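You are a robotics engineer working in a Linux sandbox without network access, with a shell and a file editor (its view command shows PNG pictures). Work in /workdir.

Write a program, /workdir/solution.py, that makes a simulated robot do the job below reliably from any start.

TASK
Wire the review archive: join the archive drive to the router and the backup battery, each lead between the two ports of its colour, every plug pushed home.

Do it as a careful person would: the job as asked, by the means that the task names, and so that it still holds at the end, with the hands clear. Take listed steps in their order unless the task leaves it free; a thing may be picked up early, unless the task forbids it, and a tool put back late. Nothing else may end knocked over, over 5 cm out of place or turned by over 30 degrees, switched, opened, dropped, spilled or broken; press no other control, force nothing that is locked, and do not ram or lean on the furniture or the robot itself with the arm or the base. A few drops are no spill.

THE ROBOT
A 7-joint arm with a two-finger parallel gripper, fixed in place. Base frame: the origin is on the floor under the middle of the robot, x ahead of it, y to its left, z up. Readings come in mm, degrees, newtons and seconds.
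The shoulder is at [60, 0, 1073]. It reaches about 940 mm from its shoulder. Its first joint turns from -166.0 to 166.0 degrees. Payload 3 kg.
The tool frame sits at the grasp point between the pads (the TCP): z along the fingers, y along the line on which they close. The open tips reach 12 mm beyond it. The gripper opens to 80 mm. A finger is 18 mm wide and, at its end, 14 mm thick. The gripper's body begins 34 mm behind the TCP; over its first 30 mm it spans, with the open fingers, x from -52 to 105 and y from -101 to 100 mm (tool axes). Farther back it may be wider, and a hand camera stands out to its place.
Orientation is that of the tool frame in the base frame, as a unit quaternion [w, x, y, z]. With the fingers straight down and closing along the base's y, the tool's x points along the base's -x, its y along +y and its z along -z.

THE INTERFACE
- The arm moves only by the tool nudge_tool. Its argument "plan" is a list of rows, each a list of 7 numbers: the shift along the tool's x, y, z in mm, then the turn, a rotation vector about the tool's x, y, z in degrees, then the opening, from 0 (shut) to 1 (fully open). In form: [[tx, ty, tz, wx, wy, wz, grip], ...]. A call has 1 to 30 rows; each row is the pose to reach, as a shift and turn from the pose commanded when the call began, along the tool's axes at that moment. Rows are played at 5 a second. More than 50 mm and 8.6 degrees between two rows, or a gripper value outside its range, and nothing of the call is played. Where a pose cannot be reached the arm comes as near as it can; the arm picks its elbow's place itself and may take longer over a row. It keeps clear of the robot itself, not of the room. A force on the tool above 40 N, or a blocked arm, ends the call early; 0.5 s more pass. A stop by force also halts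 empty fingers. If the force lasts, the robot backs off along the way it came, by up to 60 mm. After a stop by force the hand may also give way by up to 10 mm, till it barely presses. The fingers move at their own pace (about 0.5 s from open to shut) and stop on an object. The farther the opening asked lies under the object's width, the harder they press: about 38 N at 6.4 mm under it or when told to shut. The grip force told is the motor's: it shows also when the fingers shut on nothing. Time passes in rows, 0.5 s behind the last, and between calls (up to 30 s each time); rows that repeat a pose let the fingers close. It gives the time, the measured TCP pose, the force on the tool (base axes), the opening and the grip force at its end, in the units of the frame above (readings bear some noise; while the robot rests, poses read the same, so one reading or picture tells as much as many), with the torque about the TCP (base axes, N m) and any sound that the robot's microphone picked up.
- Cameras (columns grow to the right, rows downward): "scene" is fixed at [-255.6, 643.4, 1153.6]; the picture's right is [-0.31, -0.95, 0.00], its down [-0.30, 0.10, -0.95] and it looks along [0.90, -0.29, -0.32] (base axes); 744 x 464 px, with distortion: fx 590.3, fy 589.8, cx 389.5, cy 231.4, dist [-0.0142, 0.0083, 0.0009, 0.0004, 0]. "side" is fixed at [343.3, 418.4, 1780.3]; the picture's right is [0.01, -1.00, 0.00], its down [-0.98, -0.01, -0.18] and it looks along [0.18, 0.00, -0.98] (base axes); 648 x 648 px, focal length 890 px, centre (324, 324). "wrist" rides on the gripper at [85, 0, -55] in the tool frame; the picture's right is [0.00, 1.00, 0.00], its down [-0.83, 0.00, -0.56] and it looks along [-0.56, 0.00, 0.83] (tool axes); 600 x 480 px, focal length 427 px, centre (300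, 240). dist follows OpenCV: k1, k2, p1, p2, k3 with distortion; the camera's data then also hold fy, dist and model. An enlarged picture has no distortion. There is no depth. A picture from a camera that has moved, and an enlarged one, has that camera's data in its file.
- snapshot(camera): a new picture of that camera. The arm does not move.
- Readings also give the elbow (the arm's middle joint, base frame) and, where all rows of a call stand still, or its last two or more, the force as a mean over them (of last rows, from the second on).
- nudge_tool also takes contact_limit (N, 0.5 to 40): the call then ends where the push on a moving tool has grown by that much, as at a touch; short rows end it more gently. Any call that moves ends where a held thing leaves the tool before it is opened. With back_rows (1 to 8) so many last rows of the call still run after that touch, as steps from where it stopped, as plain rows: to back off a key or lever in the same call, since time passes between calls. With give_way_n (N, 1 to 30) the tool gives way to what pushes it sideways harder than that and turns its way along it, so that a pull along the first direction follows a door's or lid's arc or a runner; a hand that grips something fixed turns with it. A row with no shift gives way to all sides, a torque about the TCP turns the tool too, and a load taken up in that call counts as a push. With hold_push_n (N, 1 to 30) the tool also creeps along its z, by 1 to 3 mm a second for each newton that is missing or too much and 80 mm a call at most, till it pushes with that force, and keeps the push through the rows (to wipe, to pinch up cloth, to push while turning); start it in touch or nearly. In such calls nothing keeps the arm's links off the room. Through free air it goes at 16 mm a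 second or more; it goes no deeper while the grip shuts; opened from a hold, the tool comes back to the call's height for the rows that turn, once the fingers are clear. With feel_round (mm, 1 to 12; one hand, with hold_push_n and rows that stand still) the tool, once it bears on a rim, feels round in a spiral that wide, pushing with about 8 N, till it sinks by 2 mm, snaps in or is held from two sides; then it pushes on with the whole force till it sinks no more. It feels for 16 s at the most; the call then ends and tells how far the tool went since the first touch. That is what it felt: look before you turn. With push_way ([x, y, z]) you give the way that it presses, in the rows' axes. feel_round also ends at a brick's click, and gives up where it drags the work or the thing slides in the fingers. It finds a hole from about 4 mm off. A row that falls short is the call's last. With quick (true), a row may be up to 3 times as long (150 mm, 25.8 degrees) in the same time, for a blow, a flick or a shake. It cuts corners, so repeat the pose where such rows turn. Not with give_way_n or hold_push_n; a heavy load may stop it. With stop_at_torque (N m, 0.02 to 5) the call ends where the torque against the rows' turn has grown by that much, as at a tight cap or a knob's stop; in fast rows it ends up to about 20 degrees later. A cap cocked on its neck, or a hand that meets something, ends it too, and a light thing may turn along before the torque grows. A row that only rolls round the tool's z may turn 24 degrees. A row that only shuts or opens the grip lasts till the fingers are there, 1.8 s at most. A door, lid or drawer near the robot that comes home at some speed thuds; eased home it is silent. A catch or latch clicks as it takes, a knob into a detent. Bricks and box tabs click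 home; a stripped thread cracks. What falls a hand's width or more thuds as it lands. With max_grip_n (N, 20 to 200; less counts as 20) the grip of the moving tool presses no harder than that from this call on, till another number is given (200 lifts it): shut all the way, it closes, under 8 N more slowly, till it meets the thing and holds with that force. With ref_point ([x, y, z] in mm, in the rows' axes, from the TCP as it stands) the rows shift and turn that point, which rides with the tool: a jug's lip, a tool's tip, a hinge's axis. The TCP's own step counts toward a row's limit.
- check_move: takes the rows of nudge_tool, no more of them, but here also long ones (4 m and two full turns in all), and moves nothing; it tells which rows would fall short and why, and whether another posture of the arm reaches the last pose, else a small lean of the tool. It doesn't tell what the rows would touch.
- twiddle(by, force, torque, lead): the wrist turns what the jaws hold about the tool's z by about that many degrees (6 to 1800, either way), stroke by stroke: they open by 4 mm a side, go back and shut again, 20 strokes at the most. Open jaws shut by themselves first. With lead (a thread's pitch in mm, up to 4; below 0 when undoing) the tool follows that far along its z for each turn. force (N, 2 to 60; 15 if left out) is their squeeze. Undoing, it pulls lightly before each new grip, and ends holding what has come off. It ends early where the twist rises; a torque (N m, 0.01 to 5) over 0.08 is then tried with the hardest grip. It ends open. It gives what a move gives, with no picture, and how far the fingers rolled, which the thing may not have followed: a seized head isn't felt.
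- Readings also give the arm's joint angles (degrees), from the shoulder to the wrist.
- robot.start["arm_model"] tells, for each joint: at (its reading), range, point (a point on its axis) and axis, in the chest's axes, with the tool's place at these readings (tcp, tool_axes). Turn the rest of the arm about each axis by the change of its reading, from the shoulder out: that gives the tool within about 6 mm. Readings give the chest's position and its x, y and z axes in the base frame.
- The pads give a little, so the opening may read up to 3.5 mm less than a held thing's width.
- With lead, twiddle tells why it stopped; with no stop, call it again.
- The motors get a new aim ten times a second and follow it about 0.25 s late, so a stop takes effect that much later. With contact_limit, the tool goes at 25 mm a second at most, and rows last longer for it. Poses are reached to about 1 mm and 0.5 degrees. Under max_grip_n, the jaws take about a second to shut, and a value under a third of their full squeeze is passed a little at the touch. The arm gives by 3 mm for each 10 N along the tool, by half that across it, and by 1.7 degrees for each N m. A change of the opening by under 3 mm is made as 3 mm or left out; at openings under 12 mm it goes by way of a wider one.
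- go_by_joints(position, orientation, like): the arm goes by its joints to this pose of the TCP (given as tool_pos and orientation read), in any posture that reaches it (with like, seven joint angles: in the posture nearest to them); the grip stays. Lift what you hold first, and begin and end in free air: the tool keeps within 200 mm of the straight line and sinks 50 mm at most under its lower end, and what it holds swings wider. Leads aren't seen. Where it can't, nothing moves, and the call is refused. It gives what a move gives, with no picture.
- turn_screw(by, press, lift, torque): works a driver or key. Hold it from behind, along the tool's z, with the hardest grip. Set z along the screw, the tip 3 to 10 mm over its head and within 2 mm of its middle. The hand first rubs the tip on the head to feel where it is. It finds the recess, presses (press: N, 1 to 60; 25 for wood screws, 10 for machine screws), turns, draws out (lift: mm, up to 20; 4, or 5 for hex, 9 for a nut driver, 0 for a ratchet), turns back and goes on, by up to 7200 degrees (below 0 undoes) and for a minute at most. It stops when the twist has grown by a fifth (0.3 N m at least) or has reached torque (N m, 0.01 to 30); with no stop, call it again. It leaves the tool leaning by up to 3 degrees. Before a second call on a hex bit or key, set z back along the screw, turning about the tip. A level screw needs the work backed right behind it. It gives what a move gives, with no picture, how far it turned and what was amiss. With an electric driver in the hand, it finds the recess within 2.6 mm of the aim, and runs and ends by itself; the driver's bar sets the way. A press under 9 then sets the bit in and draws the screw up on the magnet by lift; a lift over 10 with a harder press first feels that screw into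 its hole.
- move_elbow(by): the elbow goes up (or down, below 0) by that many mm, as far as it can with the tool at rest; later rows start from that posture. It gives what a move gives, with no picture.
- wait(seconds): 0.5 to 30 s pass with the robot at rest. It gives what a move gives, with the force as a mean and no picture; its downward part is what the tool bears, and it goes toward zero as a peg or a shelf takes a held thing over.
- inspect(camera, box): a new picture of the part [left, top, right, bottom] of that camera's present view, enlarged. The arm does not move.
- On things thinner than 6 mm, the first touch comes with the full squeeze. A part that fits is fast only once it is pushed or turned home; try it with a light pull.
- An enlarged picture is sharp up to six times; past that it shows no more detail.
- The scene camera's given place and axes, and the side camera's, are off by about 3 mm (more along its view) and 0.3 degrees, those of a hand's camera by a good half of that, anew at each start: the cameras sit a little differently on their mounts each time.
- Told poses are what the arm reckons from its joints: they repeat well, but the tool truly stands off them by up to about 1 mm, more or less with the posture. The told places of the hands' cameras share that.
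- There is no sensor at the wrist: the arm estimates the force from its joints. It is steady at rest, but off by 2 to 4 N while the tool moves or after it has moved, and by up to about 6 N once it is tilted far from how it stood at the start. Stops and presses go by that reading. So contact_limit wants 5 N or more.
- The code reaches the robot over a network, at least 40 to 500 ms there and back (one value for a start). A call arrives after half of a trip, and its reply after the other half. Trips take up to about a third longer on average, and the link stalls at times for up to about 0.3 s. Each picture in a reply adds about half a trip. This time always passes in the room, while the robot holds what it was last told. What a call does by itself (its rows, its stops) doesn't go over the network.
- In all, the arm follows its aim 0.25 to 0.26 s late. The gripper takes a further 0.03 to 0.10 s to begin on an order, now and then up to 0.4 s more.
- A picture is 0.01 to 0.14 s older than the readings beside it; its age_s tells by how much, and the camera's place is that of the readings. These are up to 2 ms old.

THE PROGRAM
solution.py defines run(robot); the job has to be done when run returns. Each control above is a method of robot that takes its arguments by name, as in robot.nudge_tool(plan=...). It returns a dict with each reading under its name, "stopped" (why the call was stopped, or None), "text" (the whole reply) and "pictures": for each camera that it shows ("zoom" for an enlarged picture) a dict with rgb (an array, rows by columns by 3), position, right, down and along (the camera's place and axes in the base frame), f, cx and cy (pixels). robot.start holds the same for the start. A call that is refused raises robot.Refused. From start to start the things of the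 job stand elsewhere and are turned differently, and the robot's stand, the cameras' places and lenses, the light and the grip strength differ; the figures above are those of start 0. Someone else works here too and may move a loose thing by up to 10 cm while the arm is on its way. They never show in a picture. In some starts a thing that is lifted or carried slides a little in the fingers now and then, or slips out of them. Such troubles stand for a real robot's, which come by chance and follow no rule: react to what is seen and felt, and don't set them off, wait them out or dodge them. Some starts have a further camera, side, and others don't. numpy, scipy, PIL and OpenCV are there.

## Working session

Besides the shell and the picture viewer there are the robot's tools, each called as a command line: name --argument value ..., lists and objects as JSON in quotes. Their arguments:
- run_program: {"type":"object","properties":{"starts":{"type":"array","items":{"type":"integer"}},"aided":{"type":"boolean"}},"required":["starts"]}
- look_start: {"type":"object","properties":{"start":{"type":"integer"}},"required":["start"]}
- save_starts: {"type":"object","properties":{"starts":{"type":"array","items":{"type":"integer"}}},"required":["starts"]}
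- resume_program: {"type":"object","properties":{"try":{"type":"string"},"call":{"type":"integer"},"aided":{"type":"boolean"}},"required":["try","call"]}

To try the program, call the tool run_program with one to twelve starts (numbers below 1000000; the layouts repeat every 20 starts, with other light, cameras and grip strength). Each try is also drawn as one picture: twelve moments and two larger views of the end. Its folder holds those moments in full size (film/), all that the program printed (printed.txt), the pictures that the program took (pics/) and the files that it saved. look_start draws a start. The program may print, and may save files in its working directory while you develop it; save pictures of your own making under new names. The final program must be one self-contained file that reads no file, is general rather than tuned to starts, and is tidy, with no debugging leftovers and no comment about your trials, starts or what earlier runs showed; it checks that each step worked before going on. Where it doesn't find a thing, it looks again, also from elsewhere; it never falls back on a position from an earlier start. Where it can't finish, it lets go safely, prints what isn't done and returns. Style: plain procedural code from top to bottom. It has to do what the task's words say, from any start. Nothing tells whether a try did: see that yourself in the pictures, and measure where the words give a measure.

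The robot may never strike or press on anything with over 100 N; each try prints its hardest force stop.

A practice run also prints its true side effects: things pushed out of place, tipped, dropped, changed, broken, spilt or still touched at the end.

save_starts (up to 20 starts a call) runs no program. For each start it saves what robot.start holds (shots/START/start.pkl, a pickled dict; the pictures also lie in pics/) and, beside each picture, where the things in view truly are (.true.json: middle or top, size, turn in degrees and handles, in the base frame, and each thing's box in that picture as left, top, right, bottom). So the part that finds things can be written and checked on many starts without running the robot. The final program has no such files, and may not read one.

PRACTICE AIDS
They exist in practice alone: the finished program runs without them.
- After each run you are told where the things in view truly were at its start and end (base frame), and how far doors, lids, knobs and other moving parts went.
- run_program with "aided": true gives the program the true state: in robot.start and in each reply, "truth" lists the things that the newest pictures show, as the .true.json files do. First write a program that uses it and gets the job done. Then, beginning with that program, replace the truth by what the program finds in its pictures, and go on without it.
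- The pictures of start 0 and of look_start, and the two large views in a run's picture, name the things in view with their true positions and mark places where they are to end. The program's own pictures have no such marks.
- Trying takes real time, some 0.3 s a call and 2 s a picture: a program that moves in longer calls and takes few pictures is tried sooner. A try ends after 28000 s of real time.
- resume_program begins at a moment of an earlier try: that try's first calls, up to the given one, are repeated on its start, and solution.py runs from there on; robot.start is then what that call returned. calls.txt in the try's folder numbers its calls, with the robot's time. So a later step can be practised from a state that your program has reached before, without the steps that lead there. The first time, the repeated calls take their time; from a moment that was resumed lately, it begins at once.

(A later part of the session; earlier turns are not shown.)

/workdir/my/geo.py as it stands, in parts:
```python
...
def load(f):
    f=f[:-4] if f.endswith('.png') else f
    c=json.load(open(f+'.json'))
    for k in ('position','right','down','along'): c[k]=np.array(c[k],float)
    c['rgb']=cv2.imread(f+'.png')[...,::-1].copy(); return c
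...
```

```bash
cd /workdir && cat src/50_map.py src/60_plan.py
```

```text
# ---------------------------------------------------------------- mapping the desk
# Row coordinates: x to the left along the devices, y out from their fronts, z up from the desk.

def from_row(job, x, y, z):
    return job["origin"] + np.stack(np.broadcast_arrays(x, y, z), axis=-1) @ job["row"].T


def in_row(job, points):
    return (points - job["origin"]) @ job["row"]


def disc(diameter):
    return cv2.getStructuringElement(cv2.MORPH_ELLIPSE, (diameter, diameter))


def with_masks(view):
    """The view with a mask for each colour, carried on beneath cords of the other colours."""
    masks = {colour: colour_mask(view["rgb"], colour).astype(np.uint8) for colour in (*LEADS, "yellow")}
    for colour in LEADS:
        others = cv2.dilate(np.max([masks[other] for other in LEADS if other != colour], axis=0), disc(5))
        masks[colour] |= cv2.morphologyEx(masks[colour], cv2.MORPH_CLOSE, disc(11)) & others
        masks[colour + " wide"] = cv2.dilate(masks[colour], disc(7))
    return {**view, "masks": masks}


def filled(job, mask, points):
    """Which of the points fall on this mask in every view of the desk that has them in sight."""
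    seen, solid = np.zeros(points.shape[:-1], bool), np.ones(points.shape[:-1], bool)
    for view in job["views"]:
        pixels = np.round(project(view, points)).astype(int)
        clipped = np.clip(pixels, 0, np.array(view["rgb"].shape[1::-1]) - 1)
        inside = (pixels == clipped).all(axis=-1)
        solid &= ~inside | (view["masks"][mask][clipped[..., 1], clipped[..., 0]] > 0)
        seen |= inside
    return seen & solid


def grid(*ranges):
    """All points of a block; each range is (from, to, number of points)."""
    return np.stack(np.meshgrid(*[np.linspace(*span) for span in ranges]), axis=-1).reshape(-1, 3)


def loose_plugs(job, colour):
    """The plugs of this colour that lie on the desk: the body's middle, and axes with x to the tip."""
    x, y = np.meshgrid(np.arange(-DESK_REACH, DESK_REACH), np.arange(0.0, DESK_DEPTH + 60.0))
    outline = filled(job, colour, from_row(job, x, y, 8.0)).astype(np.uint8)
    bodies = cv2.morphologyEx(outline, cv2.MORPH_OPEN, disc(11))
    plugs = []
    for contour in cv2.findContours(bodies, cv2.RETR_EXTERNAL, cv2.CHAIN_APPROX_NONE)[0]:
        area = cv2.contourArea(contour)
        middle = contour.reshape(-1, 2).mean(axis=0)
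        if area < 220.0 or middle[1] < 7.0:
            continue
        pos = from_row(job, middle[0] - DESK_REACH, middle[1], BODY[2] / 2)
        yaws = np.arange(0.0, 360.0, 4.0)
        scores = np.array([plug_likeness(job, colour, pos, flat_axes(yaw)) for yaw in yaws])
        yaw = yaws[np.argmax(scores + np.roll(scores, 1) + np.roll(scores, -1))]
        plugs.append({"colour": colour, "pos": pos, "axes": flat_axes(yaw), "score": scores.max()})
    return sorted(plugs, key=lambda plug: -plug["score"])[:2]


def plug_likeness(job, colour, pos, axes):
    """High where a body and a sleeve of this colour show in this pose, with none of it beside or ahead."""
    parts = ((1.0, grid((-12, 12, 13), (-7, 7, 8), (0, 0, 1))), (0.5, grid((-24, -15, 10), (-2, 2, 3), (0, 0, 1))),
             (-0.5, grid((-12, 12, 13), (-11, 11, 2), (0, 0, 1))), (-0.5, grid((17, 24, 8), (-6, 6, 5), (0, 0, 1))))
    return sum(weight * filled(job, colour, pos + points @ axes.T).mean() for weight, points in parts)


# ---------------------------------------------------------------- measuring a plug

def outline_points(view, pos, axes):
    """Points on the body's edges that form its outline in the view, with their outward normals there."""
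    half = BODY / 2 - BODY_ROUNDING
    corners = grid(*[(-size, size, 2) for size in half])
    pixels = project(view, pos + corners @ axes.T)
    order = cv2.convexHull(pixels.astype(np.float32), returnPoints=False).ravel()
    points, normals = [], []
    for start, end in zip(order, np.roll(order, -1)):
        along = pixels[end] - pixels[start]
        count = int(np.ceil(12 * np.linalg.norm(along) / np.ptp(pixels, axis=0).max()))
        for share in (np.arange(count) + 1.0) / (count + 1):
            points.append(corners[start] + share * (corners[end] - corners[start]))
            normals.append(unit([along[1], -along[0]]))
    return np.array(points), np.array(normals)


def fit_plug(views, colour, pos, axes, slack, reaches=(4.0, 2.5, 1.2)):
    """Fit the body to its coloured outline. slack: how far it may be off along and about its own axes.

    Returns its middle, its axes and the share of the outline that fits in the worst of the views.
    """
    images = [cv2.GaussianBlur(chroma(view["rgb"], colour), (0, 0), 0.6 * view["f"] / 427.0) for view in views]

    def posed(values):
        return pos + axes @ values[:3], axes @ turned(values[3:])

    def gaps(values, view, points, normals, edge):
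        middle, frame = posed(values)
        places = middle + points @ frame.T
        scale = view["f"] / ((places - view["pos"]) @ view["axes"][:, 2])
        return ((project(view, places) - edge) * normals).sum(axis=1) / scale + BODY_ROUNDING

    values = np.zeros(6)
    for reach in reaches:
        edges, counts = [], []
        for view, image in zip(views, images):
            middle, frame = posed(values)
            points, normals = outline_points(view, middle, frame)
            scale = view["f"] / np.linalg.norm(middle - view["pos"])
            pixels = project(view, middle + points @ frame.T) + BODY_ROUNDING * scale * normals
            offsets, _ = edge_offsets(image, pixels, normals, max(2.0, reach * scale))
            edge = pixels + offsets[:, None] * normals
            inner, outer = (sample(image, edge + side * max(1.5, 0.8 * scale) * normals) for side in (-1, 1))
            clear = (inner > 10.0) & (outer < 0.55 * inner)
            edges.append((view, points[clear], normals[clear], edge[clear]))
            counts.append(len(points))
        values = least_squares(
            lambda v: np.concatenate([v / slack / 2] + [gaps(v, *edge) / (0.25 * reach) for edge in edges]),
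            values, loss="cauchy", max_nfev=20).x
    shares = [np.sum(np.abs(gaps(values, *edge)) < 0.8) / count for edge, count in zip(edges, counts)]
    return *posed(values), min(shares)


# ---------------------------------------------------------------- choosing what to do

def tip_depth(axes):
    """How far the lowest edge of the fingers lies under the TCP."""
    return float(np.abs(axes[2]) @ [9.0, 0.0, 12.0])


def hand_blocks(opening):
    """Fingers with the space between them, then body, plug housing and camera: [low, high] in the tool frame."""
    half = opening / 2
    return np.array([[[-9, -half - 15, -10], [9, half + 15, 12]], [[-10, -half - 26, -34], [10, half + 26, -10]],
                     [[-21, -102, -110], [21, 102, -34]], [[-54, -22, -110], [-21, 22, -44]],
                     [[21, -16, -110], [108, 16, -62]], [[84, -15, -62], [102, 15, -50]]])


def room(points, pos, axes, blocks, lifts=(0.0,)):
    """The least distance between the points and these parts of the hand, also when it is lifted so far."""
    near = points[np.linalg.norm((points - pos)[:, :2], axis=1) < np.abs(blocks).max() + 60.0]
    local = np.concatenate([(near - pos - UP * lift) @ axes for lift in lifts])[:, None]
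    outside = np.maximum(np.maximum(blocks[:, 0] - local, local - blocks[:, 1]), 0.0)
    return float(np.sqrt((outside ** 2).sum(axis=-1).min(initial=1e4)))


def loose_points(job, but=None):
    """Points on the cords and the loose plugs, all but this plug and the first bit of its cord."""
    parts = [plug_points(plug) for plug in job["plugs"] if plug is not but]
    for colour, points in job["cords"].items():
        if but and colour == but["colour"]:
            local = (points - but["pos"]) @ but["axes"]
            points = points[(np.abs(local[:, 0]) > 40.0) | (np.abs(local[:, 1]) > 15.0)]
        parts.append(points)
    return np.concatenate(parts)


def wrist_roll(pos, yaw):
    """About the angle of the last joint, with the hand there and turned to this bearing."""
    return wrap(bearing(pos - SHOULDER) - yaw - np.mean(ROLLS)) + np.mean(ROLLS)


def skew(pos, yaw):
    """How much further than to this bearing the hand has to be turned there, for the wrist's sake."""
    return wrist_roll(pos, yaw) - np.clip(wrist_roll(pos, yaw), *ROLLS)


def in_reach(pos, axes):
    wrist = pos - 215.0 * axes[:, 2]
    return np.linalg.norm(wrist - SHOULDER) < 790.0 and abs(skew(pos, hand_yaw(axes))) < 3.0


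def grip_pose(plug, grip):
    """The TCP's place and axes for this grip on the plug. Fingers set askew turn the plug as they shut."""
    yaw = bearing(plug["axes"][:, 0])
    axes = hand_axes(yaw + skew(plug["pos"], yaw), grip["tilt"])
    return plug["pos"] - grip["back"] * level(yaw) + UP * (tip_depth(axes) + grip["low"] - BODY[2] / 2), axes


def find_grip(job, plug, others, margin=5.0):
    """The best way to take the plug that keeps the hand off all else, or None."""
    wider = 0.3 * abs(skew(plug["pos"], bearing(plug["axes"][:, 0])))
    for tilt in (15.0, 23.0):
        for low, back, opening in ((2.2, 6.0, 34.0), (2.2, 6.0, 26.0), (5.0, 6.0, 32.0), (5.0, 6.0, 25.0),
                                   (2.2, 9.0, 26.0), (5.0, 9.0, 25.0)):
            grip = {"tilt": tilt, "low": low, "back": back, "opening": opening + wider}
            pos, axes = grip_pose(plug, grip)
            blocks = hand_blocks(grip["opening"])
            if not in_reach(pos, axes) or room(job["firm"], pos, axes, blocks) < margin:
                break
            if room(others, pos, axes, blocks[:2], np.arange(0.0, 50.0, 12.0)) > 2.5:
                return grip
    return None


def sweep_length(job, plug):
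    """How far the plug has to come out from the devices to be gripped with room to spare."""
    for length in np.arange(20.0, 130.0, 6.0):
        if find_grip(job, {**plug, "pos": plug["pos"] + length * job["row"][:, 1]}, np.zeros((0, 3)), margin=16.0):
            return length
    return 130.0


def find_sweep(job, plug):
    """A stroke of the fingertips behind the plug, or behind its cord, that draws it away from the devices."""
    things, blocks, out = loose_points(job), hand_blocks(4.0), job["row"][:, 1]
    cord = job["cords"][plug["colour"]]
    cord = cord[cord[:, 2] < job["desk"] + 4.0]
    distance = np.linalg.norm(cord - plug["pos"], axis=1)
    holds = [(plug["pos"] - 9.0 * plug["axes"][:, 0], 3.0)]
    for reach in np.arange(32.0, 180.0, 12.0):
        if np.any(np.abs(distance - reach) < 3.0):
            holds.append((np.median(cord[np.abs(distance - reach) < 3.0], axis=0), 0.3))
    length = sweep_length(job, plug)
    for point, low in holds:
        for tilt in (8.0, 15.0, 21.0, 26.0):
            axes = hand_axes(job["yaw"], tilt)
            for behind in np.arange(10.0, 42.0, 2.0):
                pos = point - behind * out + UP * (job["desk"] + low + tip_depth(axes) - point[2])
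                if room(things, pos, axes, blocks[:2], np.arange(0.0, 50.0, 12.0)) > 2.5:
                    stroke = min(length + (5.0 if low > 1.0 else 25.0), 140.0 - in_row(job, pos)[1])
                    if stroke > 15.0 and room(job["firm"], pos, axes, blocks) > 4.0 and in_reach(pos, axes):
                        return {"pos": pos, "axes": axes, "stroke": stroke * out}
                    break
    return None


def find_tug(job, colour, end):
    """Where to pinch the lead near this end, and the clear spot to lift it to so that the end comes free."""
    others = np.concatenate([points for other, points in job["cords"].items() if other != colour]
                            + [plug_points(plug) for plug in job["plugs"]])
    cord, blocks, pinches = job["cords"][colour], hand_blocks(16.0), []
    cord = cord[in_row(job, cord)[:, 1] < DESK_DEPTH]
    distance = np.linalg.norm((cord - end)[:, :2], axis=1)
    for reach in np.arange(40.0, 280.0, 8.0):
        ring = cord[np.abs(distance - reach) < 2.0]
        piece = cord[np.linalg.norm(cord - np.median(ring, axis=0), axis=1) < 12.0] if len(ring) else ring
        if len(piece) < 15:
            continue
        point = piece.mean(axis=0)
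        along = np.append(np.linalg.svd((piece - point)[:, :2], full_matrices=False)[2][0], 0.0)
        x = np.clip(in_row(job, point + 70.0 * unit(point - end))[0], 190.0 - DESK_REACH, DESK_REACH - 190.0)
        spots = [from_row(job, x, y, 80.0) for y in (140.0, 170.0, 200.0)]
        spot = max(spots, key=lambda spot: np.linalg.norm((others - spot + point - end)[:, :2], axis=1).min(initial=100.0))
        for axes in (hand_axes(bearing(way), 5.0) for way in (along, -along)):
            pos = np.array([*point[:2], max(job["desk"] + 0.5, point[2] - 8.0) + tip_depth(axes)])
            if all(in_reach(place, axes) and room(job["firm"], place, axes, blocks) > 5.0 for place in (pos, spot)):
                clear = room(others, pos, axes, blocks[:2], np.arange(0.0, 50.0, 12.0))
                pinches.append((min(clear, 3.5) - reach / 100.0, {"pos": pos, "axes": axes, "spot": spot}))
    return max(pinches, key=lambda pinch: pinch[0])[1] if pinches else None


def stuck_ends(job, colour):
    """Where the lead's plugs lie that can't be taken; for one that doesn't show, where its cord ends."""
    plugs, cord = free_ends(job, colour), job["cords"][colour]
    known = [thing["pos"] for thing in plugs + [port for port in ports_of(job, colour) if port["plug"]]]
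    if len(known) < 2 and len(cord):
        return [cord[np.argmax(np.linalg.norm(cord - (known[0] if known else cord.mean(axis=0)), axis=1))]]
    stuck = [plug for plug in plugs if not find_grip(job, plug, loose_points(job, but=plug))]
    return [plug["pos"] for plug in stuck or plugs]


def port_places(job, colour):
    return [in_row(job, port["pos"])[0] for port in ports_of(job, colour)]


def free_ends(job, colour):
    """The lead's loose plugs, from left to right."""
    return sorted((plug for plug in job["plugs"] if plug["colour"] == colour), key=lambda p: -in_row(job, p["pos"])[0])


def in_the_way(job, colour, other):
    """Whether the lead lies where the other one has yet to make its arch."""
    def within(points, side, out):
        x, y, _ = in_row(job, points).T
        return np.sum((x > min(places) - side) & (x < max(places) + side) & (y < ARCH + out))

    places = port_places(job, other)
    plugs = np.array([plug["pos"] for plug in free_ends(job, colour)]).reshape(-1, 3)
    return bool(empty_ports(job, other)) and (within(job["cords"][colour], 25.0, 8.0) > 30 or within(plugs, 45.0, 25.0) > 0)


def laying_out(job, order):
    """The (plug, place) moves that part the leads: the last to the front, the middle right, the first left."""
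    first, middle, last = order
    ends = {colour: free_ends(job, colour) for colour in order}
    moves = []
    if len(ends[last]) == 2 and (in_the_way(job, last, first) or in_the_way(job, last, middle)):
        for plug, mate in sorted([ends[last], ends[last][::-1]], key=lambda pair: in_row(job, pair[0]["pos"])[1]):
            (x, y, _), (mate_x, mate_y, _) = in_row(job, plug["pos"]), in_row(job, mate["pos"])
            length = max(np.hypot(x - mate_x, y - mate_y) + 10.0, 350.0)
            if y < OUTER_LANE - 15.0:
                along = np.sign(x - mate_x) * np.sqrt(length ** 2 - (OUTER_LANE - mate_y) ** 2)
                moves.append((plug, mate, from_row(job, mate_x + along, OUTER_LANE, 0.0)))
    if len(ends[middle]) == 2 and in_the_way(job, middle, first):
        moves.append((*ends[middle][::-1], from_row(job, min(port_places(job, middle)) - 240.0, 155.0, 0.0)))
    if len(ends[first]) == 2 and in_row(job, ends[first][1]["pos"])[0] < min(port_places(job, first)) - 40.0:
        moves.append((*ends[first], from_row(job, max(port_places(job, first)) + 240.0, 160.0, 0.0)))
    return [move for move in moves if np.linalg.norm(move[0]["pos"] - move[2]) > 15.0]


def pluggings(job, colour):
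    """The lead's (plug, port) pairs, left to left; first the one that leaves the least slack."""
    plugs, ports = free_ends(job, colour), empty_ports(job, colour)
    if len(plugs) == 1 and len(ports) == 2:
        on_left = in_row(job, plugs[0]["pos"])[0] > np.median(in_row(job, job["cords"][colour])[:, 0])
        ports = ports[:1] if on_left else ports[1:]
    pairs = list(zip(plugs, ports))
    return sorted(pairs, key=lambda pair: -max(np.linalg.norm(plug["pos"] - pair[1]["pos"]) * (plug is not pair[0])
                                               for plug in plugs))
```

```bash
cd /workdir && cat src/70_act.py src/dev.py; cat my/resurvey.py my/sum.py; ls runs
```

```text
# ---------------------------------------------------------------- handling the plugs

def lift_off(job):
    """Rise gently; True once clear. Where an arch catches the fingers, sink again and rise at another spot."""
    pos = job["aim"][0]
    for x, y in ((0.0, 0.0), (0.0, -15.0), (0.0, -30.0), (0.0, 30.0), (30.0, 0.0), (-30.0, 0.0)):
        foot = pos + job["row"] @ [x, y, 0.0]
        if x or y:
            travel(job, [(place + UP * 5.0, job["aim"][1]) for place in (pos, foot)], step=5.0, contact_limit=7.0)
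        if pos[2] < job["desk"] + 180.0:
            move(job, [*job["aim"][0][:2], job["desk"] + 185.0], step=10.0, contact_limit=7.0)
        if job["aim"][0][2] > job["desk"] + 175.0:
            rise(job, job["desk"] + 240.0)
            return True
    return False


def reach_down(job, pos, axes, opening):
    """Come down on the pose from above, feeling the way; True if nothing stopped the hand."""
    return (swing_to(job, pos + UP * 240.0, axes) and move(job, pos + UP * 115.0, opening=opening)
            and move(job, pos + UP * 18.0, step=5.0, contact_limit=8.0) and move(job, pos, step=2.0, contact_limit=7.0))


def sweep(job, stroke):
    """Set the fingertips down behind a lead and draw them along the desk; True if nothing stopped them."""
    pos, axes = stroke["pos"], stroke["axes"]
    if not reach_down(job, pos, axes, 4.0):
        return False
    done = move(job, pos + stroke["stroke"], step=5.0, contact_limit=10.0)
    move(job, pos + 0.8 * (job["aim"][0] - pos) + UP * 2.0, step=5.0)
    return done


def tug(job, pinch):
    """Pinch a cord, lift it off what it lies on and lay it on a clear spot; True if it got there."""
    pos, axes, spot = pinch["pos"], pinch["axes"], pinch["spot"]
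    if not reach_down(job, pos, axes, 16.0):
        return False
    done = 1.0 < set_opening(job, 0.0) < CORD + 2.0 and travel(
        job, [(np.array([*pos[:2], spot[2]]), axes), (spot, axes)], step=5.0, contact_limit=8.0)
    move(job, [*job["aim"][0][:2], max(pos[2], job["desk"] + 25.0)], step=5.0, contact_limit=7.0)
    let_go(job, 22.0)
    return done


def grip_plug(job, plug, grip):
    """Measure the plug from close by and take it; returns its middle and axes in the tool frame, or None."""
    pos, axes = grip_pose(plug, grip)
    if not swing_to(job, pos + UP * 240.0, axes):
        return None
    views = []
    for height, options in ((130.0, {}), (45.0, {"step": 5.0, "contact_limit": 8.0})):
        if not move(job, pos + UP * height, opening=grip["opening"], **options):
            return None
        views.append(snapshot(job))
        middle, frame, share = fit_plug(views, plug["colour"], plug["pos"], plug["axes"],
                                        np.array([4.0, 4.0, 0.6, 3.0, 1.0, 8.0]))
        if share < 0.5:
            return None
    if abs(middle[2] - job["desk"] - BODY[2] / 2) < 1.5:
        middle[2] = job["desk"] + BODY[2] / 2
    pos, axes = grip_pose({"pos": middle, "axes": frame}, grip)
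    if not (move(job, pos + UP * 20.0, axes, step=5.0, contact_limit=8.0) and move(job, pos, step=2.0, contact_limit=7.0)):
        return None
    if abs(set_opening(job, 0.0) - HELD_WIDTH) > 1.3:
        set_opening(job, grip["opening"])
        return None
    frame = axes.T @ flat_axes(hand_yaw(axes))
    return frame @ [grip["back"], 0.0, middle[2] - pos[2]], frame


def holding(job):
    return abs(job["reply"]["opening"] - HELD_WIDTH) < 1.5


def carry(job, pos, axes):
    """Lift the held plug clear of everything and bring it over the place, turning the wrist the way it can."""
    start, start_axes = job["aim"]
    first, last = (np.array([*place[:2], job["desk"] + 113.0]) for place in (start, pos))
    yaws = [bearing(place - SHOULDER) - wrist_roll(place, hand_yaw(frame))
            for place, frame in ((start, start_axes), (pos, axes))]
    halfway = turned(UP * (yaws[1] - yaws[0]) / 2) @ start_axes
    return travel(job, [(first, start_axes), ((first + last) / 2, halfway), (last, axes)], step=12.0, contact_limit=10.0)


def measure_held(job, colour, held):
    """How the plug sits between the fingers now, or None if it doesn't show there."""
    pos, axes = measured_pose(job["reply"])
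    view = snapshot(job)
    view = enlarged(job, view, project(view, pos + axes @ held[0]), 220)
    middle, frame, share = fit_plug([view], colour, pos + axes @ held[0], axes @ held[1],
                                    np.array([0.03, 1.5, 1.5, 0.5, 2.0, 0.5]), reaches=(4.0, 2.0, 1.0, 0.6))
    if share < 0.45:
        return None
    frame = axes.T @ frame
    pitch = turn_of(held[1].T @ frame)[1]
    return (middle - pos) @ axes, held[1] @ turned([0.0, pitch, 0.0])


def plugging_pose(port, held, gap, nose_up=NOSE_UP[0]):
    """The TCP's place and axes that put the held plug's tip in line with the port, its body this far from it."""
    plug = seated_plug(port, gap)
    frame = plug["axes"] @ turned([0.0, -nose_up, 0.0])
    to_tip = (BODY[0] / 2 + TIP[port["colour"]]) * (frame - plug["axes"])[:, 0]
    axes = frame @ held[1].T
    return plug["pos"] - to_tip + UP * TIP_DROP - axes @ held[0], axes


def gap_now(job, port, held):
    pos, axes = measured_pose(job["reply"])
    return (port["pos"] - pos - axes @ held[0]) @ level(port["yaw"]) - BODY[0] / 2


def turn_in_port(job, port, axes):
    """Turn the hand to these axes about the port's mouth."""
    pos, leaning = job["aim"]
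    move(job, port["pos"] - axes @ leaning.T @ (port["pos"] - pos), axes)


def enter_port(job, port, held, nose_up):
    """Set the tip on the port and feel round until it sinks in; True if it did."""
    tip = TIP[port["colour"]]
    job["sounds"].discard("snap")
    if not travel(job, [plugging_pose(port, held, gap, nose_up) for gap in (24.0, tip + 3.0)],
                  step=5.0, contact_limit=9.0):
        return False
    axes = job["aim"][1]
    take_reading(job, job["robot"].nudge_tool(plan=[[0.0] * 7] * 3, hold_push_n=12.0, feel_round=4.0,
                                              push_way=(axes.T @ level(port["yaw"])).tolist()))
    job["aim"] = measured_pose(job["reply"])
    if "snap" in job["sounds"]:
        return True
    if not holding(job) or gap_now(job, port, held) > tip - 1.2:
        return False
    turn_in_port(job, port, axes)
    return True


def ease(job):
    """Give way to the force on the tool until little is left."""
    for _ in range(4):
        force = np.array(job["reply"]["ft_force"])
        if np.linalg.norm(force) > 6.0:
            move(job, job["aim"][0] + GIVE * force)
    job["aim"] = (np.array(job["reply"]["tool_pos"]), job["aim"][1])


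def push_home(job, port):
    """Push on a plug that has entered its port, giving way sideways so that it can't wedge; True if it snaps."""
    way = level(port["yaw"])

    def push(stride):
        force = np.array(job["reply"]["ft_force"])
        return move(job, job["aim"][0] + stride * (way + 0.2 * UP) + 0.5 * GIVE * (force - (force @ way) * way))

    for _ in range(24):
        if "snap" in job["sounds"] or (port["pos"] - job["reply"]["tool_pos"]) @ way < FINGER_LEAD:
            break
        if not push(1.5):
            if "snap" not in job["sounds"]:
                push(13.0)
            break
    ease(job)
    port["home"] = "snap" in job["sounds"]
    return port["home"]


def let_go(job, opening):
    """Open the fingers and draw them up off the plug."""
    set_opening(job, opening)
    pos, axes = job["aim"]
    move(job, pos - 25.0 * axes[:, 2], step=5.0, contact_limit=8.0)


def lay_down(job, held, place, yaw):
    """Lay the held plug on the desk at this place, pointing along the bearing; True if it got there."""
    axes = flat_axes(yaw + skew(place, yaw)) @ held[1].T
    pos = place + UP * (BODY[2] / 2 + 4.5) - axes @ held[0]
    there = carry(job, pos, axes)
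    if job["reply"]["opening"] > 2.0:
        move(job, [*job["aim"][0][:2], pos[2]], step=4.0, contact_limit=7.0)
        let_go(job, 26.0)
    return there


def lay_out(job, plug, grip, mate, place):
    """Take the plug and lay it at the place, drawing its lead after it."""
    held = grip_plug(job, plug, grip)
    return held is not None and lay_down(job, held, place, bearing(place - mate["pos"]))


def connect(job, plug, grip, port):
    """Take the plug and push it home in the port; True if it snapped in. Else it goes back to where it lay."""
    held = gripped = grip_plug(job, plug, grip)
    if held is None:
        return False
    for nose_up in NOSE_UP:
        seen = measure_held(job, plug["colour"], gripped) if carry(job, *plugging_pose(port, held, 22.0)) else None
        if seen is None or not holding(job):
            break
        held = seen
        slid = np.linalg.norm(held[0] - gripped[0]) / 3.0 + abs(turn_of(gripped[1].T @ held[1])[1]) / 12.0
        if slid > (1.7 if nose_up == NOSE_UP[0] else 1.0):
            break
        if enter_port(job, port, held, nose_up) and push_home(job, port):
            let_go(job, 32.0)
            return True
        move(job, job["aim"][0] - level(port["yaw"]) * (30.0 - gap_now(job, port, held)), step=4.0)
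    lay_down(job, held, plug["pos"] - UP * BODY[2] / 2, bearing(plug["axes"][:, 0]))
    return False


def press_in(job, port):
    """Take hold of a plug that sticks loosely in its port, and push it home; True if it snaps."""
    pos, axes = grip_pose(port["plug"], {"tilt": 17.0, "low": 2.2, "back": 7.0})
    if not reach_down(job, pos, axes, 30.0):
        return False
    set_opening(job, 0.0)
    done = holding(job) and push_home(job, port)
    let_go(job, 32.0)
    return done


# ---------------------------------------------------------------- the job

def may_try(job, action, colour):
    return job["tries"][action, colour] < {press_in: 3, lay_out: 3, sweep: 7, connect: 8, tug: 4}[action]


def usual_steps(job):
    """What can be done now, the most pressing first: (action, colour, arguments)."""
    order = sorted(LEADS, key=lambda colour: -np.mean(port_places(job, colour)))
    for port in job["ports"]:
        if port["plug"] and not port["home"]:
            yield press_in, port["colour"], (port,)
    pairs = {colour: pluggings(job, colour) for colour in order}
    wanted = [(lay_out, plug, (mate, place)) for plug, mate, place in laying_out(job, order)]
    wanted += [(sweep, pairs[colour][0][0], ()) for colour in order if len(pairs[colour]) == 2]
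    wanted += [(connect, plug, (port,)) for colour in order for plug, port in pairs[colour]]
    for action, plug, arguments in wanted:
        if not may_try(job, action, plug["colour"]) or job["misses"][plug["colour"]] >= 3:
            continue
        grip = find_grip(job, plug, loose_points(job, but=plug))
        if grip and action is not sweep:
            yield action, plug["colour"], (plug, grip, *arguments)
        elif not grip and not find_grip(job, plug, np.zeros((0, 3))) and (stroke := find_sweep(job, plug)):
            yield sweep, plug["colour"], (stroke,)


def freeing_steps(job):
    """Tugs at the leads whose plugs can't be seen or taken as they lie."""
    for colour in sorted(LEADS, key=lambda colour: job["tries"][tug, colour]):
        for end in stuck_ends(job, colour):
            if pinch := find_tug(job, colour, end):
                yield tug, colour, (pinch,)


def take_a_step(job, steps):
    """Do the first of the steps that hasn't been tried too often; False if there is none."""
    for action, colour, arguments in steps:
        if may_try(job, action, colour):
            job["tries"][action, colour] += 1
            done = action(job, *arguments)
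            job["misses"][colour] = 0 if done or action is tug else job["misses"][colour] + 1
            return True
    return False


def unfinished(job):
    return [colour for colour in LEADS if not all(port["home"] for port in ports_of(job, colour))]


def wire_up(job):
    """Map the desk and take a step, again and again. With no step to take, look from elsewhere, then free a lead."""
    looks = ((0.0, usual_steps), (110.0, usual_steps), (-110.0, usual_steps), (0.0, freeing_steps))
    look = 0
    while look < len(looks):
        if not lift_off(job):
            print("Not done: something holds the open hand back, so it is not clear of the desk.")
            return
        shift, steps = looks[look]
        map_desk(job, shift)
        if not unfinished(job):
            return
        look = 0 if take_a_step(job, steps(job)) else look + 1


def run(robot):
    job = {"robot": robot, "aim": measured_pose(robot.start), "reply": robot.start, "grip": 1.0,
           "mount": np.zeros(6), "sounds": set(), "tries": Counter(), "misses": Counter()}
    if not survey_ports(job):
        print("Not done: two ports of each colour were not found, so no lead is connected.")
        return
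    rise(job, job["desk"] + 240.0)
    map_desk(job)
    feel_desk(job)
    wire_up(job)
    for colour in unfinished(job):
        print(f"Not done: the {colour} lead is not pushed home in both of its ports.")


# ======== development logging
import pickle as _pk, time as _tm
_G={'n':0}
def _uv(job,p):
    q=in_row(job,np.asarray(p,float)); return '(%d,%d,%.0f)'%(-q[0],q[1],q[2])
def _pl(job,p): return p['colour'][0]+_uv(job,p['pos'])+'%d'%wrap(bearing(p['axes'][:,0])-job['yaw'])
def _log(*a):
    print(*a,file=open('log.txt','a'))
def _wrap(name,after):
    f=globals()[name]
    def g(*a,**k):
        r=f(*a,**k); after(r,*a,**k); return r
    globals()[name]=g
def _map(r,job):
    _G['n']+=1
    _log('MAP',_G['n'],'t=%.0f'%job['reply']['time'],' '.join(_pl(job,p) for p in job['plugs']),'| in:',' '.join('%s%.1f'%(p['colour'][0],p['plug']['gap']) for p in job['ports'] if p['plug']))
    _pk.dump({k:([{a:b for a,b in p.items() if a!='seen'} for p in v] if k=='ports' else [{a:b for a,b in p.items() if a!='masks'} for p in v] if k=='views' else v) for k,v in job.items() if k not in('robot','reply','firm','cords','tries','misses')},open('map%02d.pkl'%_G['n'],'wb'))
def _read(r,job,reply):
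    t=reply['text'];h=[l for l in t.split('\n') if l.startswith('heard') or 'out of reach' in l]
    if (reply['stopped'] and 'it sank' not in reply['stopped']) or h: _log('     !',_uv(job,reply['tool_pos']) if 'origin' in job else '','t=%.0f'%reply['time'],'F',reply['ft_force'],'op',reply['opening'],str(reply['stopped'])[:60],[x[:110] for x in h])
def _held(r): return None if r is None else '%s pitch %.1f'%(r[0].round(1),turn_of(hand_axes(0,0)@r[1])[1])
def _fit(r,views,colour,pos,axes,slack,**k):
    if slack[0]==0.03: _G['fit']=({k:v for k,v in views[0].items()},colour,pos,axes)
    if slack[0]!=5 and (r[2]<0.7 or slack[0]==0.03 or len(views)==2): _log('     fit',len(views),((r[0]-pos)@axes).round(1),turn_of(axes.T@r[1]).round(1),'%.2f'%r[2])
_wrap('read_map',_map);_wrap('take_reading',_read);_wrap('fit_plug',_fit)
_wrap('settle_ports',lambda r,job,desk=None:_log('mount',job['mount'].round(2),'desk %.1f'%job['desk'],'yaw %.1f'%job['yaw'],'z',[round(p['pos'][2],1) for p in job['ports']],'y',[round(in_row(job,p['pos'])[1],1) for p in job['ports']]))
_wrap('sweep',lambda r,job,s:_log('  SWEEP',_uv(job,s['pos']),'tilt %.0f'%np.degrees(np.arccos(-s['axes'][2,2])),'to',_uv(job,s['pos']+s['stroke']),r))
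_wrap('grip_plug',lambda r,job,p,g:_log('  GRIP',_pl(job,p),list(g.values()),'op',job['reply']['opening'],_held(r)))
_wrap('measure_held',lambda r,job,c,h:_log('  HELD',_held(r),'op',job['reply']['opening']))
_wrap('enter_port',lambda r,job,p,h,*a:_log('  ENTER',r,'gap %.1f'%gap_now(job,p,h),'off',((job['aim'][0]+job['aim'][1]@h[0]-p['pos'])@flat_axes(p['yaw']))[1:].round(1)))
_wrap('push_home',lambda r,job,p:_log('  PUSH',r,_uv(job,job['aim'][0]),'F %.0f'%np.linalg.norm(job['reply']['ft_force']),'t=%.0f'%job['reply']['time']))
_wrap('lay_down',lambda r,job,h,p,y:_log('  LAY',_uv(job,p),'%d'%wrap(y-job['yaw']),r))
_wrap('lift_off',lambda r,job:r or _log('  LIFT FAILED'))
def _truth(job,c):
    t=[t for t in job['robot'].snapshot(camera='wrist').get('truth',[]) if t['name']==c+' plug']
    if not t: return
    pos,axes=measured_pose(job['reply']);t=min(t,key=lambda t:np.linalg.norm(t['centre']-pos))
    _G['k']=_G.get('k',0)+1;_pk.dump((_G['fit'],(pos,axes),t),open('held%02d.pkl'%_G['k'],'wb'))
    _log('     truth',((t['centre']-level(t['yaw']+90)*(TIP[c]-SLEEVE)/2-pos)@axes).round(1),'tilt',t['tilt'],t['foot_top_z'],'hand tilt %.1f'%np.degrees(np.arccos(-axes[2,2])))
_wrap('measure_held',lambda r,job,c,h:'truth' in job['robot'].start and _truth(job,c))
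np.set_printoptions(precision=2,suppress=True,linewidth=200,legacy='1.25')
def _cmp(r,job,*a,**k):
    if 'truth' not in job['robot'].start: return
    mine=job['plugs']+[p['plug'] for p in job['ports'] if p['plug']]
    for t in job['robot'].snapshot(camera='scene').get('truth',[]):
        if t['name'].endswith(' plug'):
            c=t['name'].split()[0];d=min([np.linalg.norm(p['pos']-t['centre']) for p in mine if p['colour']==c],default=999)
            if d>9 or abs(np.diff(t['foot_top_z'])[0]-13)>4.5: _log('  #ODD',c,_uv(job,t['centre']),'d=%.0f'%d,t['tilt'],t['foot_top_z'])
_wrap('map_desk',_cmp)
_wrap('tug',lambda r,job,p:_log('  #TUG',_uv(job,p['pos']),'to',_uv(job,p['spot']),r))
_wrap('press_in',lambda r,job,p:_log('  #PRESS',p['colour'],r))
import sys; sys.path.insert(0,'/workdir/my')
import json,glob,pickle
from lib import *
import lib
np.set_printoptions(precision=2,suppress=True,linewidth=200,legacy='1.25')
def pic(f):
    j=json.load(open(f[:-4]+'.json')); j['rgb']=cv2.imread(f)[...,::-1].copy(); return j
def ports_of(d):
    fs=sorted(f for f in glob.glob(d+'/pics/*.png') if ('wrist' in f or 'zoom' in f) and '000_' not in f)
    ports=[];first=True
    for f in fs:
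        v=as_view(pic(f));v['name']=f.split('/')[-1]
        if v['pos'][2]>1180 and not first: break
        if v['pos'][2]<960 and first: first=False; adjust_ports(ports,np.full(6,1e-3))
        note_labels(ports,v)
        if 'zoom' in f: adjust_ports(ports,np.full(6,1e-3))
    return sorted([p for p in ports if len(p['seen'])>1],key=lambda p:p['pos']@level(-45))
if __name__=='__main__':
    ports=ports_of(sys.argv[1]); job={'ports':ports}
    for desk in (None,740.0):
        settle_ports(job,desk); print(job['mount'],job['desk'],job['yaw'])
        for p in ports:
            print(p['colour'],in_row(job,p['pos']),round(p['yaw'],1),' '.join('%s:%.1f'%(v['name'][:5],np.abs(project(remounted(v,job['mount']),label_corners([*p['pos'],p['yaw']]))-q).max()) for v,q in p['seen']))
import sys,glob,re
for d in sorted(glob.glob('/workdir/runs/%s_start*'%sys.argv[1]),key=lambda d:int(d.split('start')[-1])):
    L=open(d+'/log.txt').read().split('\n')
    seq=''
    for l in L:
        t=l.strip()
        if t.startswith('SWEEP'): seq+='s' if t.endswith('True') else 'S!'
        elif t.startswith('GRIP'): seq+=' '+t[5]+('' if not t.endswith('None') else 'G!')
        elif t.startswith('LAY'): seq+='l' if t.endswith('True') else 'L!'
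        elif t.startswith('HELD None'): seq+='H!'
        elif t.startswith('ENTER False'): seq+='E!'
        elif t.startswith('PUSH'): seq+='+' if 'True' in t else 'P!'
        elif t.startswith('LIFT'): seq+='LIFT!'
        elif t.startswith('!'):
            for w in ('thud','pop','passed its limit','out of reach','leaves','left the'):
                if w in t: seq+='<%s>'%w
        elif t.startswith('#'): seq+='<%s>'%t[1:].split()[0]
    last=[l for l in L if l.startswith('MAP')]
    print(d.split('start')[-1].rjust(4),seq,'||',last[-1][4:] if last else '',open(d+'/printed.txt').read().strip().replace('\n',' ')[:200])
002_start0
003_start0
004_start0
005_start0
006_start0
006_start1
006_start2
006_start3
006_start4
006_start5
006_start6
006_start7
006_start8
006_start9
007_start0
008_start1
009_start5
010_start10
010_start11
010_start12
010_start13
010_start14
010_start15
010_start16
010_start17
010_start18
010_start19
011_start5
012_start5
013_start5
014_start5
015_start0
015_start1
015_start2
015_start5
016_start10
016_start11
016_start3
016_start4
016_start6
016_start7
016_start8
016_start9
017_start8
018_start8
019_start4
020_start11
021_start11
022_start10
022_start11
022_start12
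022_start13
022_start14
022_start15
022_start16
022_start17
022_start18
022_start19
022_start3
022_start4
023_start16
024_start14
024_start16
024_start20
024_start21
024_start22
024_start24
024_start25
024_start26
024_start27
024_start28
024_start29
024_start33
025_start28
026_start28
027_start1000
027_start1001
027_start1003
027_start1005
027_start1008
027_start1013
027_start1016
027_start1019
028_start1013
029_start1016
030_start28
031_start2002
031_start2006
031_start2007
031_start2009
031_start2010
031_start2012
031_start2015
031_start2017
```

```bash
cd /workdir && python3 my/resurvey.py runs/031_start2017; head -5 runs/031_start2017/log.txt; for d in runs/024_* runs/027_* runs/031_*; do echo $d; grep ^mount $d/log.txt | cut -c1-90; done
```

```text
[-2.72 -8.06  4.94 -0.24  0.1   0.12] 728.9182856956542 45.01559468009766
yellow [240.06   1.08  48.46] 44.9 005_w:1.3 010_w:1.3
blue [170.31   0.11  48.13] 44.9 003_w:0.8 005_w:0.2 010_w:0.6 013_w:0.3 014_z:0.5
blue [60.16 -1.08 47.6 ] 45.3 003_w:1.3 016_w:1.4 017_z:2.9 019_w:1.3 023_w:1.3 026_w:1.4
green [-0.02 -0.98 47.55] 45.0 003_w:1.0 008_w:1.7 016_w:1.2 019_w:2.0 020_z:2.0 023_w:1.3 024_z:2.0 026_w:1.6 027_z:1.5 030_w:1.9
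red [-60.02  -0.9   47.6 ] 44.9 008_w:1.9 019_w:2.1 023_w:1.2 026_w:1.0 030_w:1.0 031_z:3.1
green [-170.31   -0.21   47.9 ] 45.0 003_w:0.5 008_w:0.9 033_w:0.7 034_z:1.0
red [-240.18    1.98   48.75] 45.1 008_w:0.7 037_w:0.6 038_z:1.4
[-2.64  1.17 -2.13 -0.09  0.1   0.13] 740.0 44.999126447558695
yellow [240.05   1.05  48.32] 44.9 005_w:1.3 010_w:1.2
blue [170.29   0.5   48.18] 44.9 003_w:1.0 005_w:0.5 010_w:0.5 013_w:0.3 014_z:0.4
blue [60.18 -0.8  47.6 ] 45.3 003_w:1.3 016_w:1.4 017_z:2.8 019_w:1.3 023_w:1.5 026_w:1.6
green [-0.01 -0.72 47.53] 45.0 003_w:1.2 008_w:2.1 016_w:1.2 019_w:2.2 020_z:2.2 023_w:1.3 024_z:2.1 026_w:1.7 027_z:1.8 030_w:2.0
red [-60.04  -0.68  47.57] 44.9 008_w:2.1 019_w:2.1 023_w:1.1 026_w:1.0 030_w:1.0 031_z:3.2
green [-170.3    -0.97   47.46] 45.0 003_w:0.5 008_w:1.2 033_w:0.9 034_z:2.0
red [-240.17    1.62   48.49] 45.1 008_w:0.8 037_w:0.4 038_z:0.9
mount [-2.72 -8.06  4.94 -0.24  0.1   0.12] desk 728.9 yaw 45.0 z [777.4, 777.1, 776.5, 776.5, 776.5, 776.8, 777.7] y [1.1, 0.1, -1.1, -1.0, -0.9, -0.2, 2.0]
MAP 1 t=43 b(-272,115,6)102 b(59,43,6)-81 g(220,129,6)-89 g(-159,141,6)90 r(-261,233,6)98 r(112,177,6)-81 | in: 
  #ODD blue (-275,111,17) d=12 90 [740.0, 753.0]
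  #ODD blue (61,38,17) d=12 90 [740.0, 753.0]
  #ODD green (-159,136,17) d=12 90 [740.0, 753.0]
runs/024_start14
mount [ 1.58 -0.51 -2.09 -0.13  0.21 -0.12] desk 739.6 yaw 45.1 z [786.9, 787.7, 787.9, 78
mount [ 1.57 -0.33 -2.23 -0.13  0.22 -0.12] desk 739.9 yaw 45.1 z [787.4, 787.9, 788.1, 78
runs/024_start16
mount [-0.21 -0.34  6.2  -0.08 -0.02  0.08] desk 737.3 yaw 44.9 z [784.8, 785.3, 785.3, 78
mount [-0.18  2.27  4.11 -0.02 -0.03  0.09] desk 740.5 yaw 44.9 z [787.9, 788.3, 788.4, 78
runs/024_start20
mount [ 0.55  3.21 -3.81 -0.13  0.12 -0.14] desk 742.4 yaw 44.9 z [790.4, 790.6, 790.4, 79
mount [ 0.57  1.13 -2.11 -0.18  0.12 -0.14] desk 739.9 yaw 44.9 z [787.9, 788.1, 787.9, 78
runs/024_start21
mount [ 1.52 -2.12 -2.22 -0.04  0.07 -0.  ] desk 739.4 yaw 44.8 z [787.7, 787.5, 787.4, 78
mount [ 1.5  -0.97 -3.12 -0.02  0.07 -0.01] desk 740.8 yaw 44.8 z [789.0, 788.9, 788.8, 78
runs/024_start22
mount [-0.59  1.12  3.79  0.03  0.14  0.16] desk 738.2 yaw 45.2 z [786.2, 786.2, 786.2, 78
mount [-0.58  2.9   2.34  0.07  0.14  0.16] desk 740.4 yaw 45.2 z [788.3, 788.4, 788.3, 78
runs/024_start24
mount [-0.81 -0.26  1.2   0.08 -0.22  0.05] desk 738.9 yaw 45.2 z [786.6, 787.4, 786.7, 78
mount [-0.8   0.79  0.35  0.1  -0.22  0.05] desk 740.2 yaw 45.2 z [787.9, 788.4, 788.0, 78
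runs/024_start25
mount [-0.14 -1.46  2.47  0.1   0.19  0.06] desk 737.5 yaw 45.0 z [785.8, 785.4, 785.4, 78
mount [-0.11  0.94  0.52  0.15  0.19  0.06] desk 740.4 yaw 44.9 z [788.6, 788.3, 788.3, 78
runs/024_start26
mount [-1.56  1.96  1.11  0.04  0.18 -0.08] desk 741.3 yaw 45.0 z [789.4, 789.4, 789.2, 78
mount [-1.57  0.96  1.89  0.02  0.18 -0.08] desk 740.1 yaw 45.0 z [788.2, 788.2, 788.0, 78
runs/024_start27
mount [-0.86  0.95 -0.32 -0.26  0.13  0.09] desk 738.4 yaw 44.9 z [787.1, 786.3, 786.4, 78
mount [-0.85  2.38 -1.47 -0.24  0.13  0.08] desk 740.1 yaw 44.9 z [788.7, 788.0, 788.1, 78
runs/024_start28
mount [ 0.34 -0.06  4.03  0.06  0.06 -0.15] desk 739.8 yaw 44.9 z [787.6, 787.6, 787.8, 78
mount [ 0.34  0.32  3.73  0.07  0.07 -0.15] desk 740.3 yaw 44.9 z [788.0, 788.1, 788.3, 78
runs/024_start29
mount [-0.21 -2.72  1.35  0.05 -0.06 -0.09] desk 738.8 yaw 45.1 z [786.6, 786.7, 786.9, 78
mount [-0.23 -1.5   0.4   0.07 -0.06 -0.09] desk 740.3 yaw 45.1 z [788.0, 788.2, 788.3, 78
runs/024_start33
mount [ 0.38 -4.48  5.42 -0.24  0.17 -0.01] desk 735.1 yaw 0.0 z [783.1, 783.0, 783.1, 783
mount [ 0.37 -0.55  2.3  -0.17  0.17 -0.01] desk 740.0 yaw 0.0 z [787.8, 787.7, 787.9, 787
runs/027_start1000
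mount [ 0.38 -0.58  1.19  0.03 -0.15 -0.22] desk 739.8 yaw 44.9 z [788.0, 787.8, 787.9, 78
mount [ 0.38 -0.47  1.1   0.03 -0.15 -0.22] desk 740.0 yaw 44.9 z [788.1, 788.0, 788.1, 78
runs/027_start1001
mount [ 2.82 -1.94 -1.84 -0.09 -0.03  0.01] desk 739.1 yaw 44.9 z [787.2, 787.1, 787.2, 78
mount [ 2.8  -1.17 -2.46 -0.07 -0.03  0.01] desk 740.1 yaw 44.9 z [788.2, 788.0, 788.1, 78
runs/027_start1003
mount [ 0.86 -2.94  2.46  0.02 -0.06 -0.23] desk 739.4 yaw 45.2 z [787.6, 787.4, 787.4, 78
mount [ 0.87 -2.08  1.8   0.04 -0.06 -0.23] desk 740.5 yaw 45.2 z [788.6, 788.4, 788.5, 78
runs/027_start1005
mount [ 0.78 -0.9   4.61  0.09 -0.11  0.03] desk 738.4 yaw 45.0 z [786.3, 786.1, 786.5, 78
mount [ 0.77  0.6   3.43  0.12 -0.11  0.03] desk 740.3 yaw 45.0 z [788.1, 788.0, 788.3, 78
runs/027_start1008
mount [-0.12 -0.55  0.15 -0.12  0.01 -0.04] desk 740.6 yaw 45.2 z [788.7, 788.7, 788.6, 78
mount [-0.12 -0.88  0.41 -0.13  0.01 -0.04] desk 740.2 yaw 45.2 z [788.3, 788.3, 788.2, 78
runs/027_start1013
mount [-0.51  0.28 -2.13  0.04  0.04 -0.1 ] desk 739.3 yaw -0.2 z [787.2, 787.1, 787.2, 78
mount [-0.52  1.44 -3.1   0.06  0.04 -0.1 ] desk 740.7 yaw -0.2 z [788.6, 788.5, 788.6, 78
runs/027_start1016
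mount [-1.72 -2.02  1.88  0.04 -0.03  0.18] desk 738.9 yaw 45.2 z [786.8, 786.9, 787.0, 78
mount [-1.72 -0.9   1.02  0.06 -0.03  0.18] desk 740.3 yaw 45.2 z [788.1, 788.2, 788.3, 78
runs/027_start1019
mount [ 1.04  5.1  -4.63  0.12 -0.66  0.17] desk 743.3 yaw 44.9 z [790.6, 791.3, 791.2, 79
mount [ 1.03  1.4  -1.69  0.04 -0.66  0.17] desk 738.9 yaw 44.9 z [786.3, 787.0, 786.8, 78
runs/031_start2002
mount [-0.7  -0.43  0.32  0.14  0.04 -0.15] desk 738.9 yaw 45.0 z [787.3, 787.1, 786.7, 78
mount [-0.67  0.75 -0.58  0.17  0.04 -0.14] desk 740.4 yaw 45.0 z [788.7, 788.5, 788.1, 78
runs/031_start2006
mount [ 1.08  1.36  0.25  0.41 -0.02 -0.3 ] desk 740.8 yaw 45.1 z [788.7, 789.1, 788.7, 78
mount [ 1.08  1.07  0.49  0.4  -0.02 -0.3 ] desk 740.5 yaw 45.1 z [788.3, 788.7, 788.4, 78
runs/031_start2007
mount [ 1.21 -0.59  3.45 -0.02  0.04 -0.02] desk 740.0 yaw 45.0 z [787.8, 787.9, 788.3, 78
mount [ 1.21 -0.22  3.14 -0.01  0.04 -0.02] desk 740.5 yaw 45.0 z [788.3, 788.4, 788.7, 78
runs/031_start2009
mount [-0.52 -0.58  2.39  0.27 -0.13  0.14] desk 737.4 yaw 44.7 z [785.5, 785.6, 785.4, 78
mount [-0.49  2.14  0.29  0.34 -0.13  0.14] desk 740.7 yaw 44.7 z [788.6, 788.9, 788.6, 78
runs/031_start2010
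mount [-1.37  6.56 -5.11  0.09 -0.17 -0.03] desk 746.1 yaw 45.2 z [793.6, 794.4, 794.2, 79
mount [-1.44  1.73 -1.3  -0.   -0.16 -0.04] desk 740.4 yaw 45.2 z [788.2, 788.8, 788.5, 78
runs/031_start2012
mount [ 0.84  0.52 -0.72 -0.14 -0.   -0.15] desk 739.7 yaw 44.9 z [788.2, 787.7, 787.7, 78
mount [ 0.85  0.94 -1.05 -0.13 -0.01 -0.15] desk 740.2 yaw 44.9 z [788.5, 788.1, 788.2, 78
runs/031_start2015
mount [-0.92 -0.5  -2.23 -0.   -0.09  0.12] desk 741.0 yaw 45.1 z [788.9, 788.9, 788.9, 78
mount [-0.93 -0.82 -1.98 -0.01 -0.09  0.12] desk 740.6 yaw 45.1 z [788.5, 788.5, 788.5, 78
runs/031_start2017
mount [-2.72 -8.06  4.94 -0.24  0.1   0.12] desk 728.9 yaw 45.0 z [777.4, 777.1, 776.5, 77
```

```bash
cd /workdir && for d in runs/024_* runs/027_* runs/031_*; do f=$(ls $d/pics/*wrist.json | sed -n 2p); python3 -c "
import json,sys
j=json.load(open('$f')); print('$d',{k:v for k,v in j.items() if k not in ('position','right','down','along')})"; done; ls shots | head -30
```

```text
runs/024_start14 {'f': 426.8, 'cx': 300.0, 'cy': 240.0, 'age_s': 0.04}
runs/024_start16 {'f': 426.8, 'cx': 300.0, 'cy': 240.0, 'age_s': 0.038}
runs/024_start20 {'f': 426.8, 'cx': 300.0, 'cy': 240.0, 'age_s': 0.032}
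runs/024_start21 {'f': 426.8, 'cx': 300.0, 'cy': 240.0, 'age_s': 0.05}
runs/024_start22 {'f': 426.8, 'cx': 300.0, 'cy': 240.0, 'age_s': 0.027}
runs/024_start24 {'f': 426.8, 'cx': 300.0, 'cy': 240.0, 'age_s': 0.099}
runs/024_start25 {'f': 426.8, 'cx': 300.0, 'cy': 240.0, 'age_s': 0.044}
runs/024_start26 {'f': 426.8, 'cx': 300.0, 'cy': 240.0, 'age_s': 0.038}
runs/024_start27 {'f': 426.8, 'cx': 300.0, 'cy': 240.0, 'age_s': 0.046}
runs/024_start28 {'f': 426.8, 'cx': 300.0, 'cy': 240.0, 'age_s': 0.133}
runs/024_start29 {'f': 426.8, 'cx': 300.0, 'cy': 240.0, 'age_s': 0.013}
runs/024_start33 {'f': 426.8, 'cx': 300.0, 'cy': 240.0, 'age_s': 0.045}
runs/027_start1000 {'f': 426.8, 'cx': 300.0, 'cy': 240.0, 'age_s': 0.046}
runs/027_start1001 {'f': 426.8, 'cx': 300.0, 'cy': 240.0, 'age_s': 0.035}
runs/027_start1003 {'f': 426.8, 'cx': 300.0, 'cy': 240.0, 'age_s': 0.038}
runs/027_start1005 {'f': 426.8, 'cx': 300.0, 'cy': 240.0, 'age_s': 0.023}
runs/027_start1008 {'f': 426.8, 'cx': 300.0, 'cy': 240.0, 'age_s': 0.034}
runs/027_start1013 {'f': 426.8, 'cx': 300.0, 'cy': 240.0, 'age_s': 0.105}
runs/027_start1016 {'f': 426.8, 'cx': 300.0, 'cy': 240.0, 'age_s': 0.041}
runs/027_start1019 {'f': 426.8, 'cx': 300.0, 'cy': 240.0, 'age_s': 0.108}
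runs/031_start2002 {'f': 426.8, 'cx': 300.0, 'cy': 240.0, 'age_s': 0.032}
runs/031_start2006 {'f': 426.8, 'cx': 300.0, 'cy': 240.0, 'age_s': 0.098}
runs/031_start2007 {'f': 426.8, 'cx': 300.0, 'cy': 240.0, 'age_s': 0.024}
runs/031_start2009 {'f': 426.8, 'cx': 300.0, 'cy': 240.0, 'age_s': 0.042}
runs/031_start2010 {'f': 426.8, 'cx': 300.0, 'cy': 240.0, 'age_s': 0.104}
runs/031_start2012 {'f': 426.8, 'cx': 300.0, 'cy': 240.0, 'age_s': 0.103}
runs/031_start2015 {'f': 426.8, 'cx': 300.0, 'cy': 240.0, 'age_s': 0.045}
runs/031_start2017 {'f': 426.8, 'cx': 300.0, 'cy': 240.0, 'age_s': 0.049}
0
1
10
11
12
13
14
15
16
17
18
19
2
3
4
5
6
7
8
9
```

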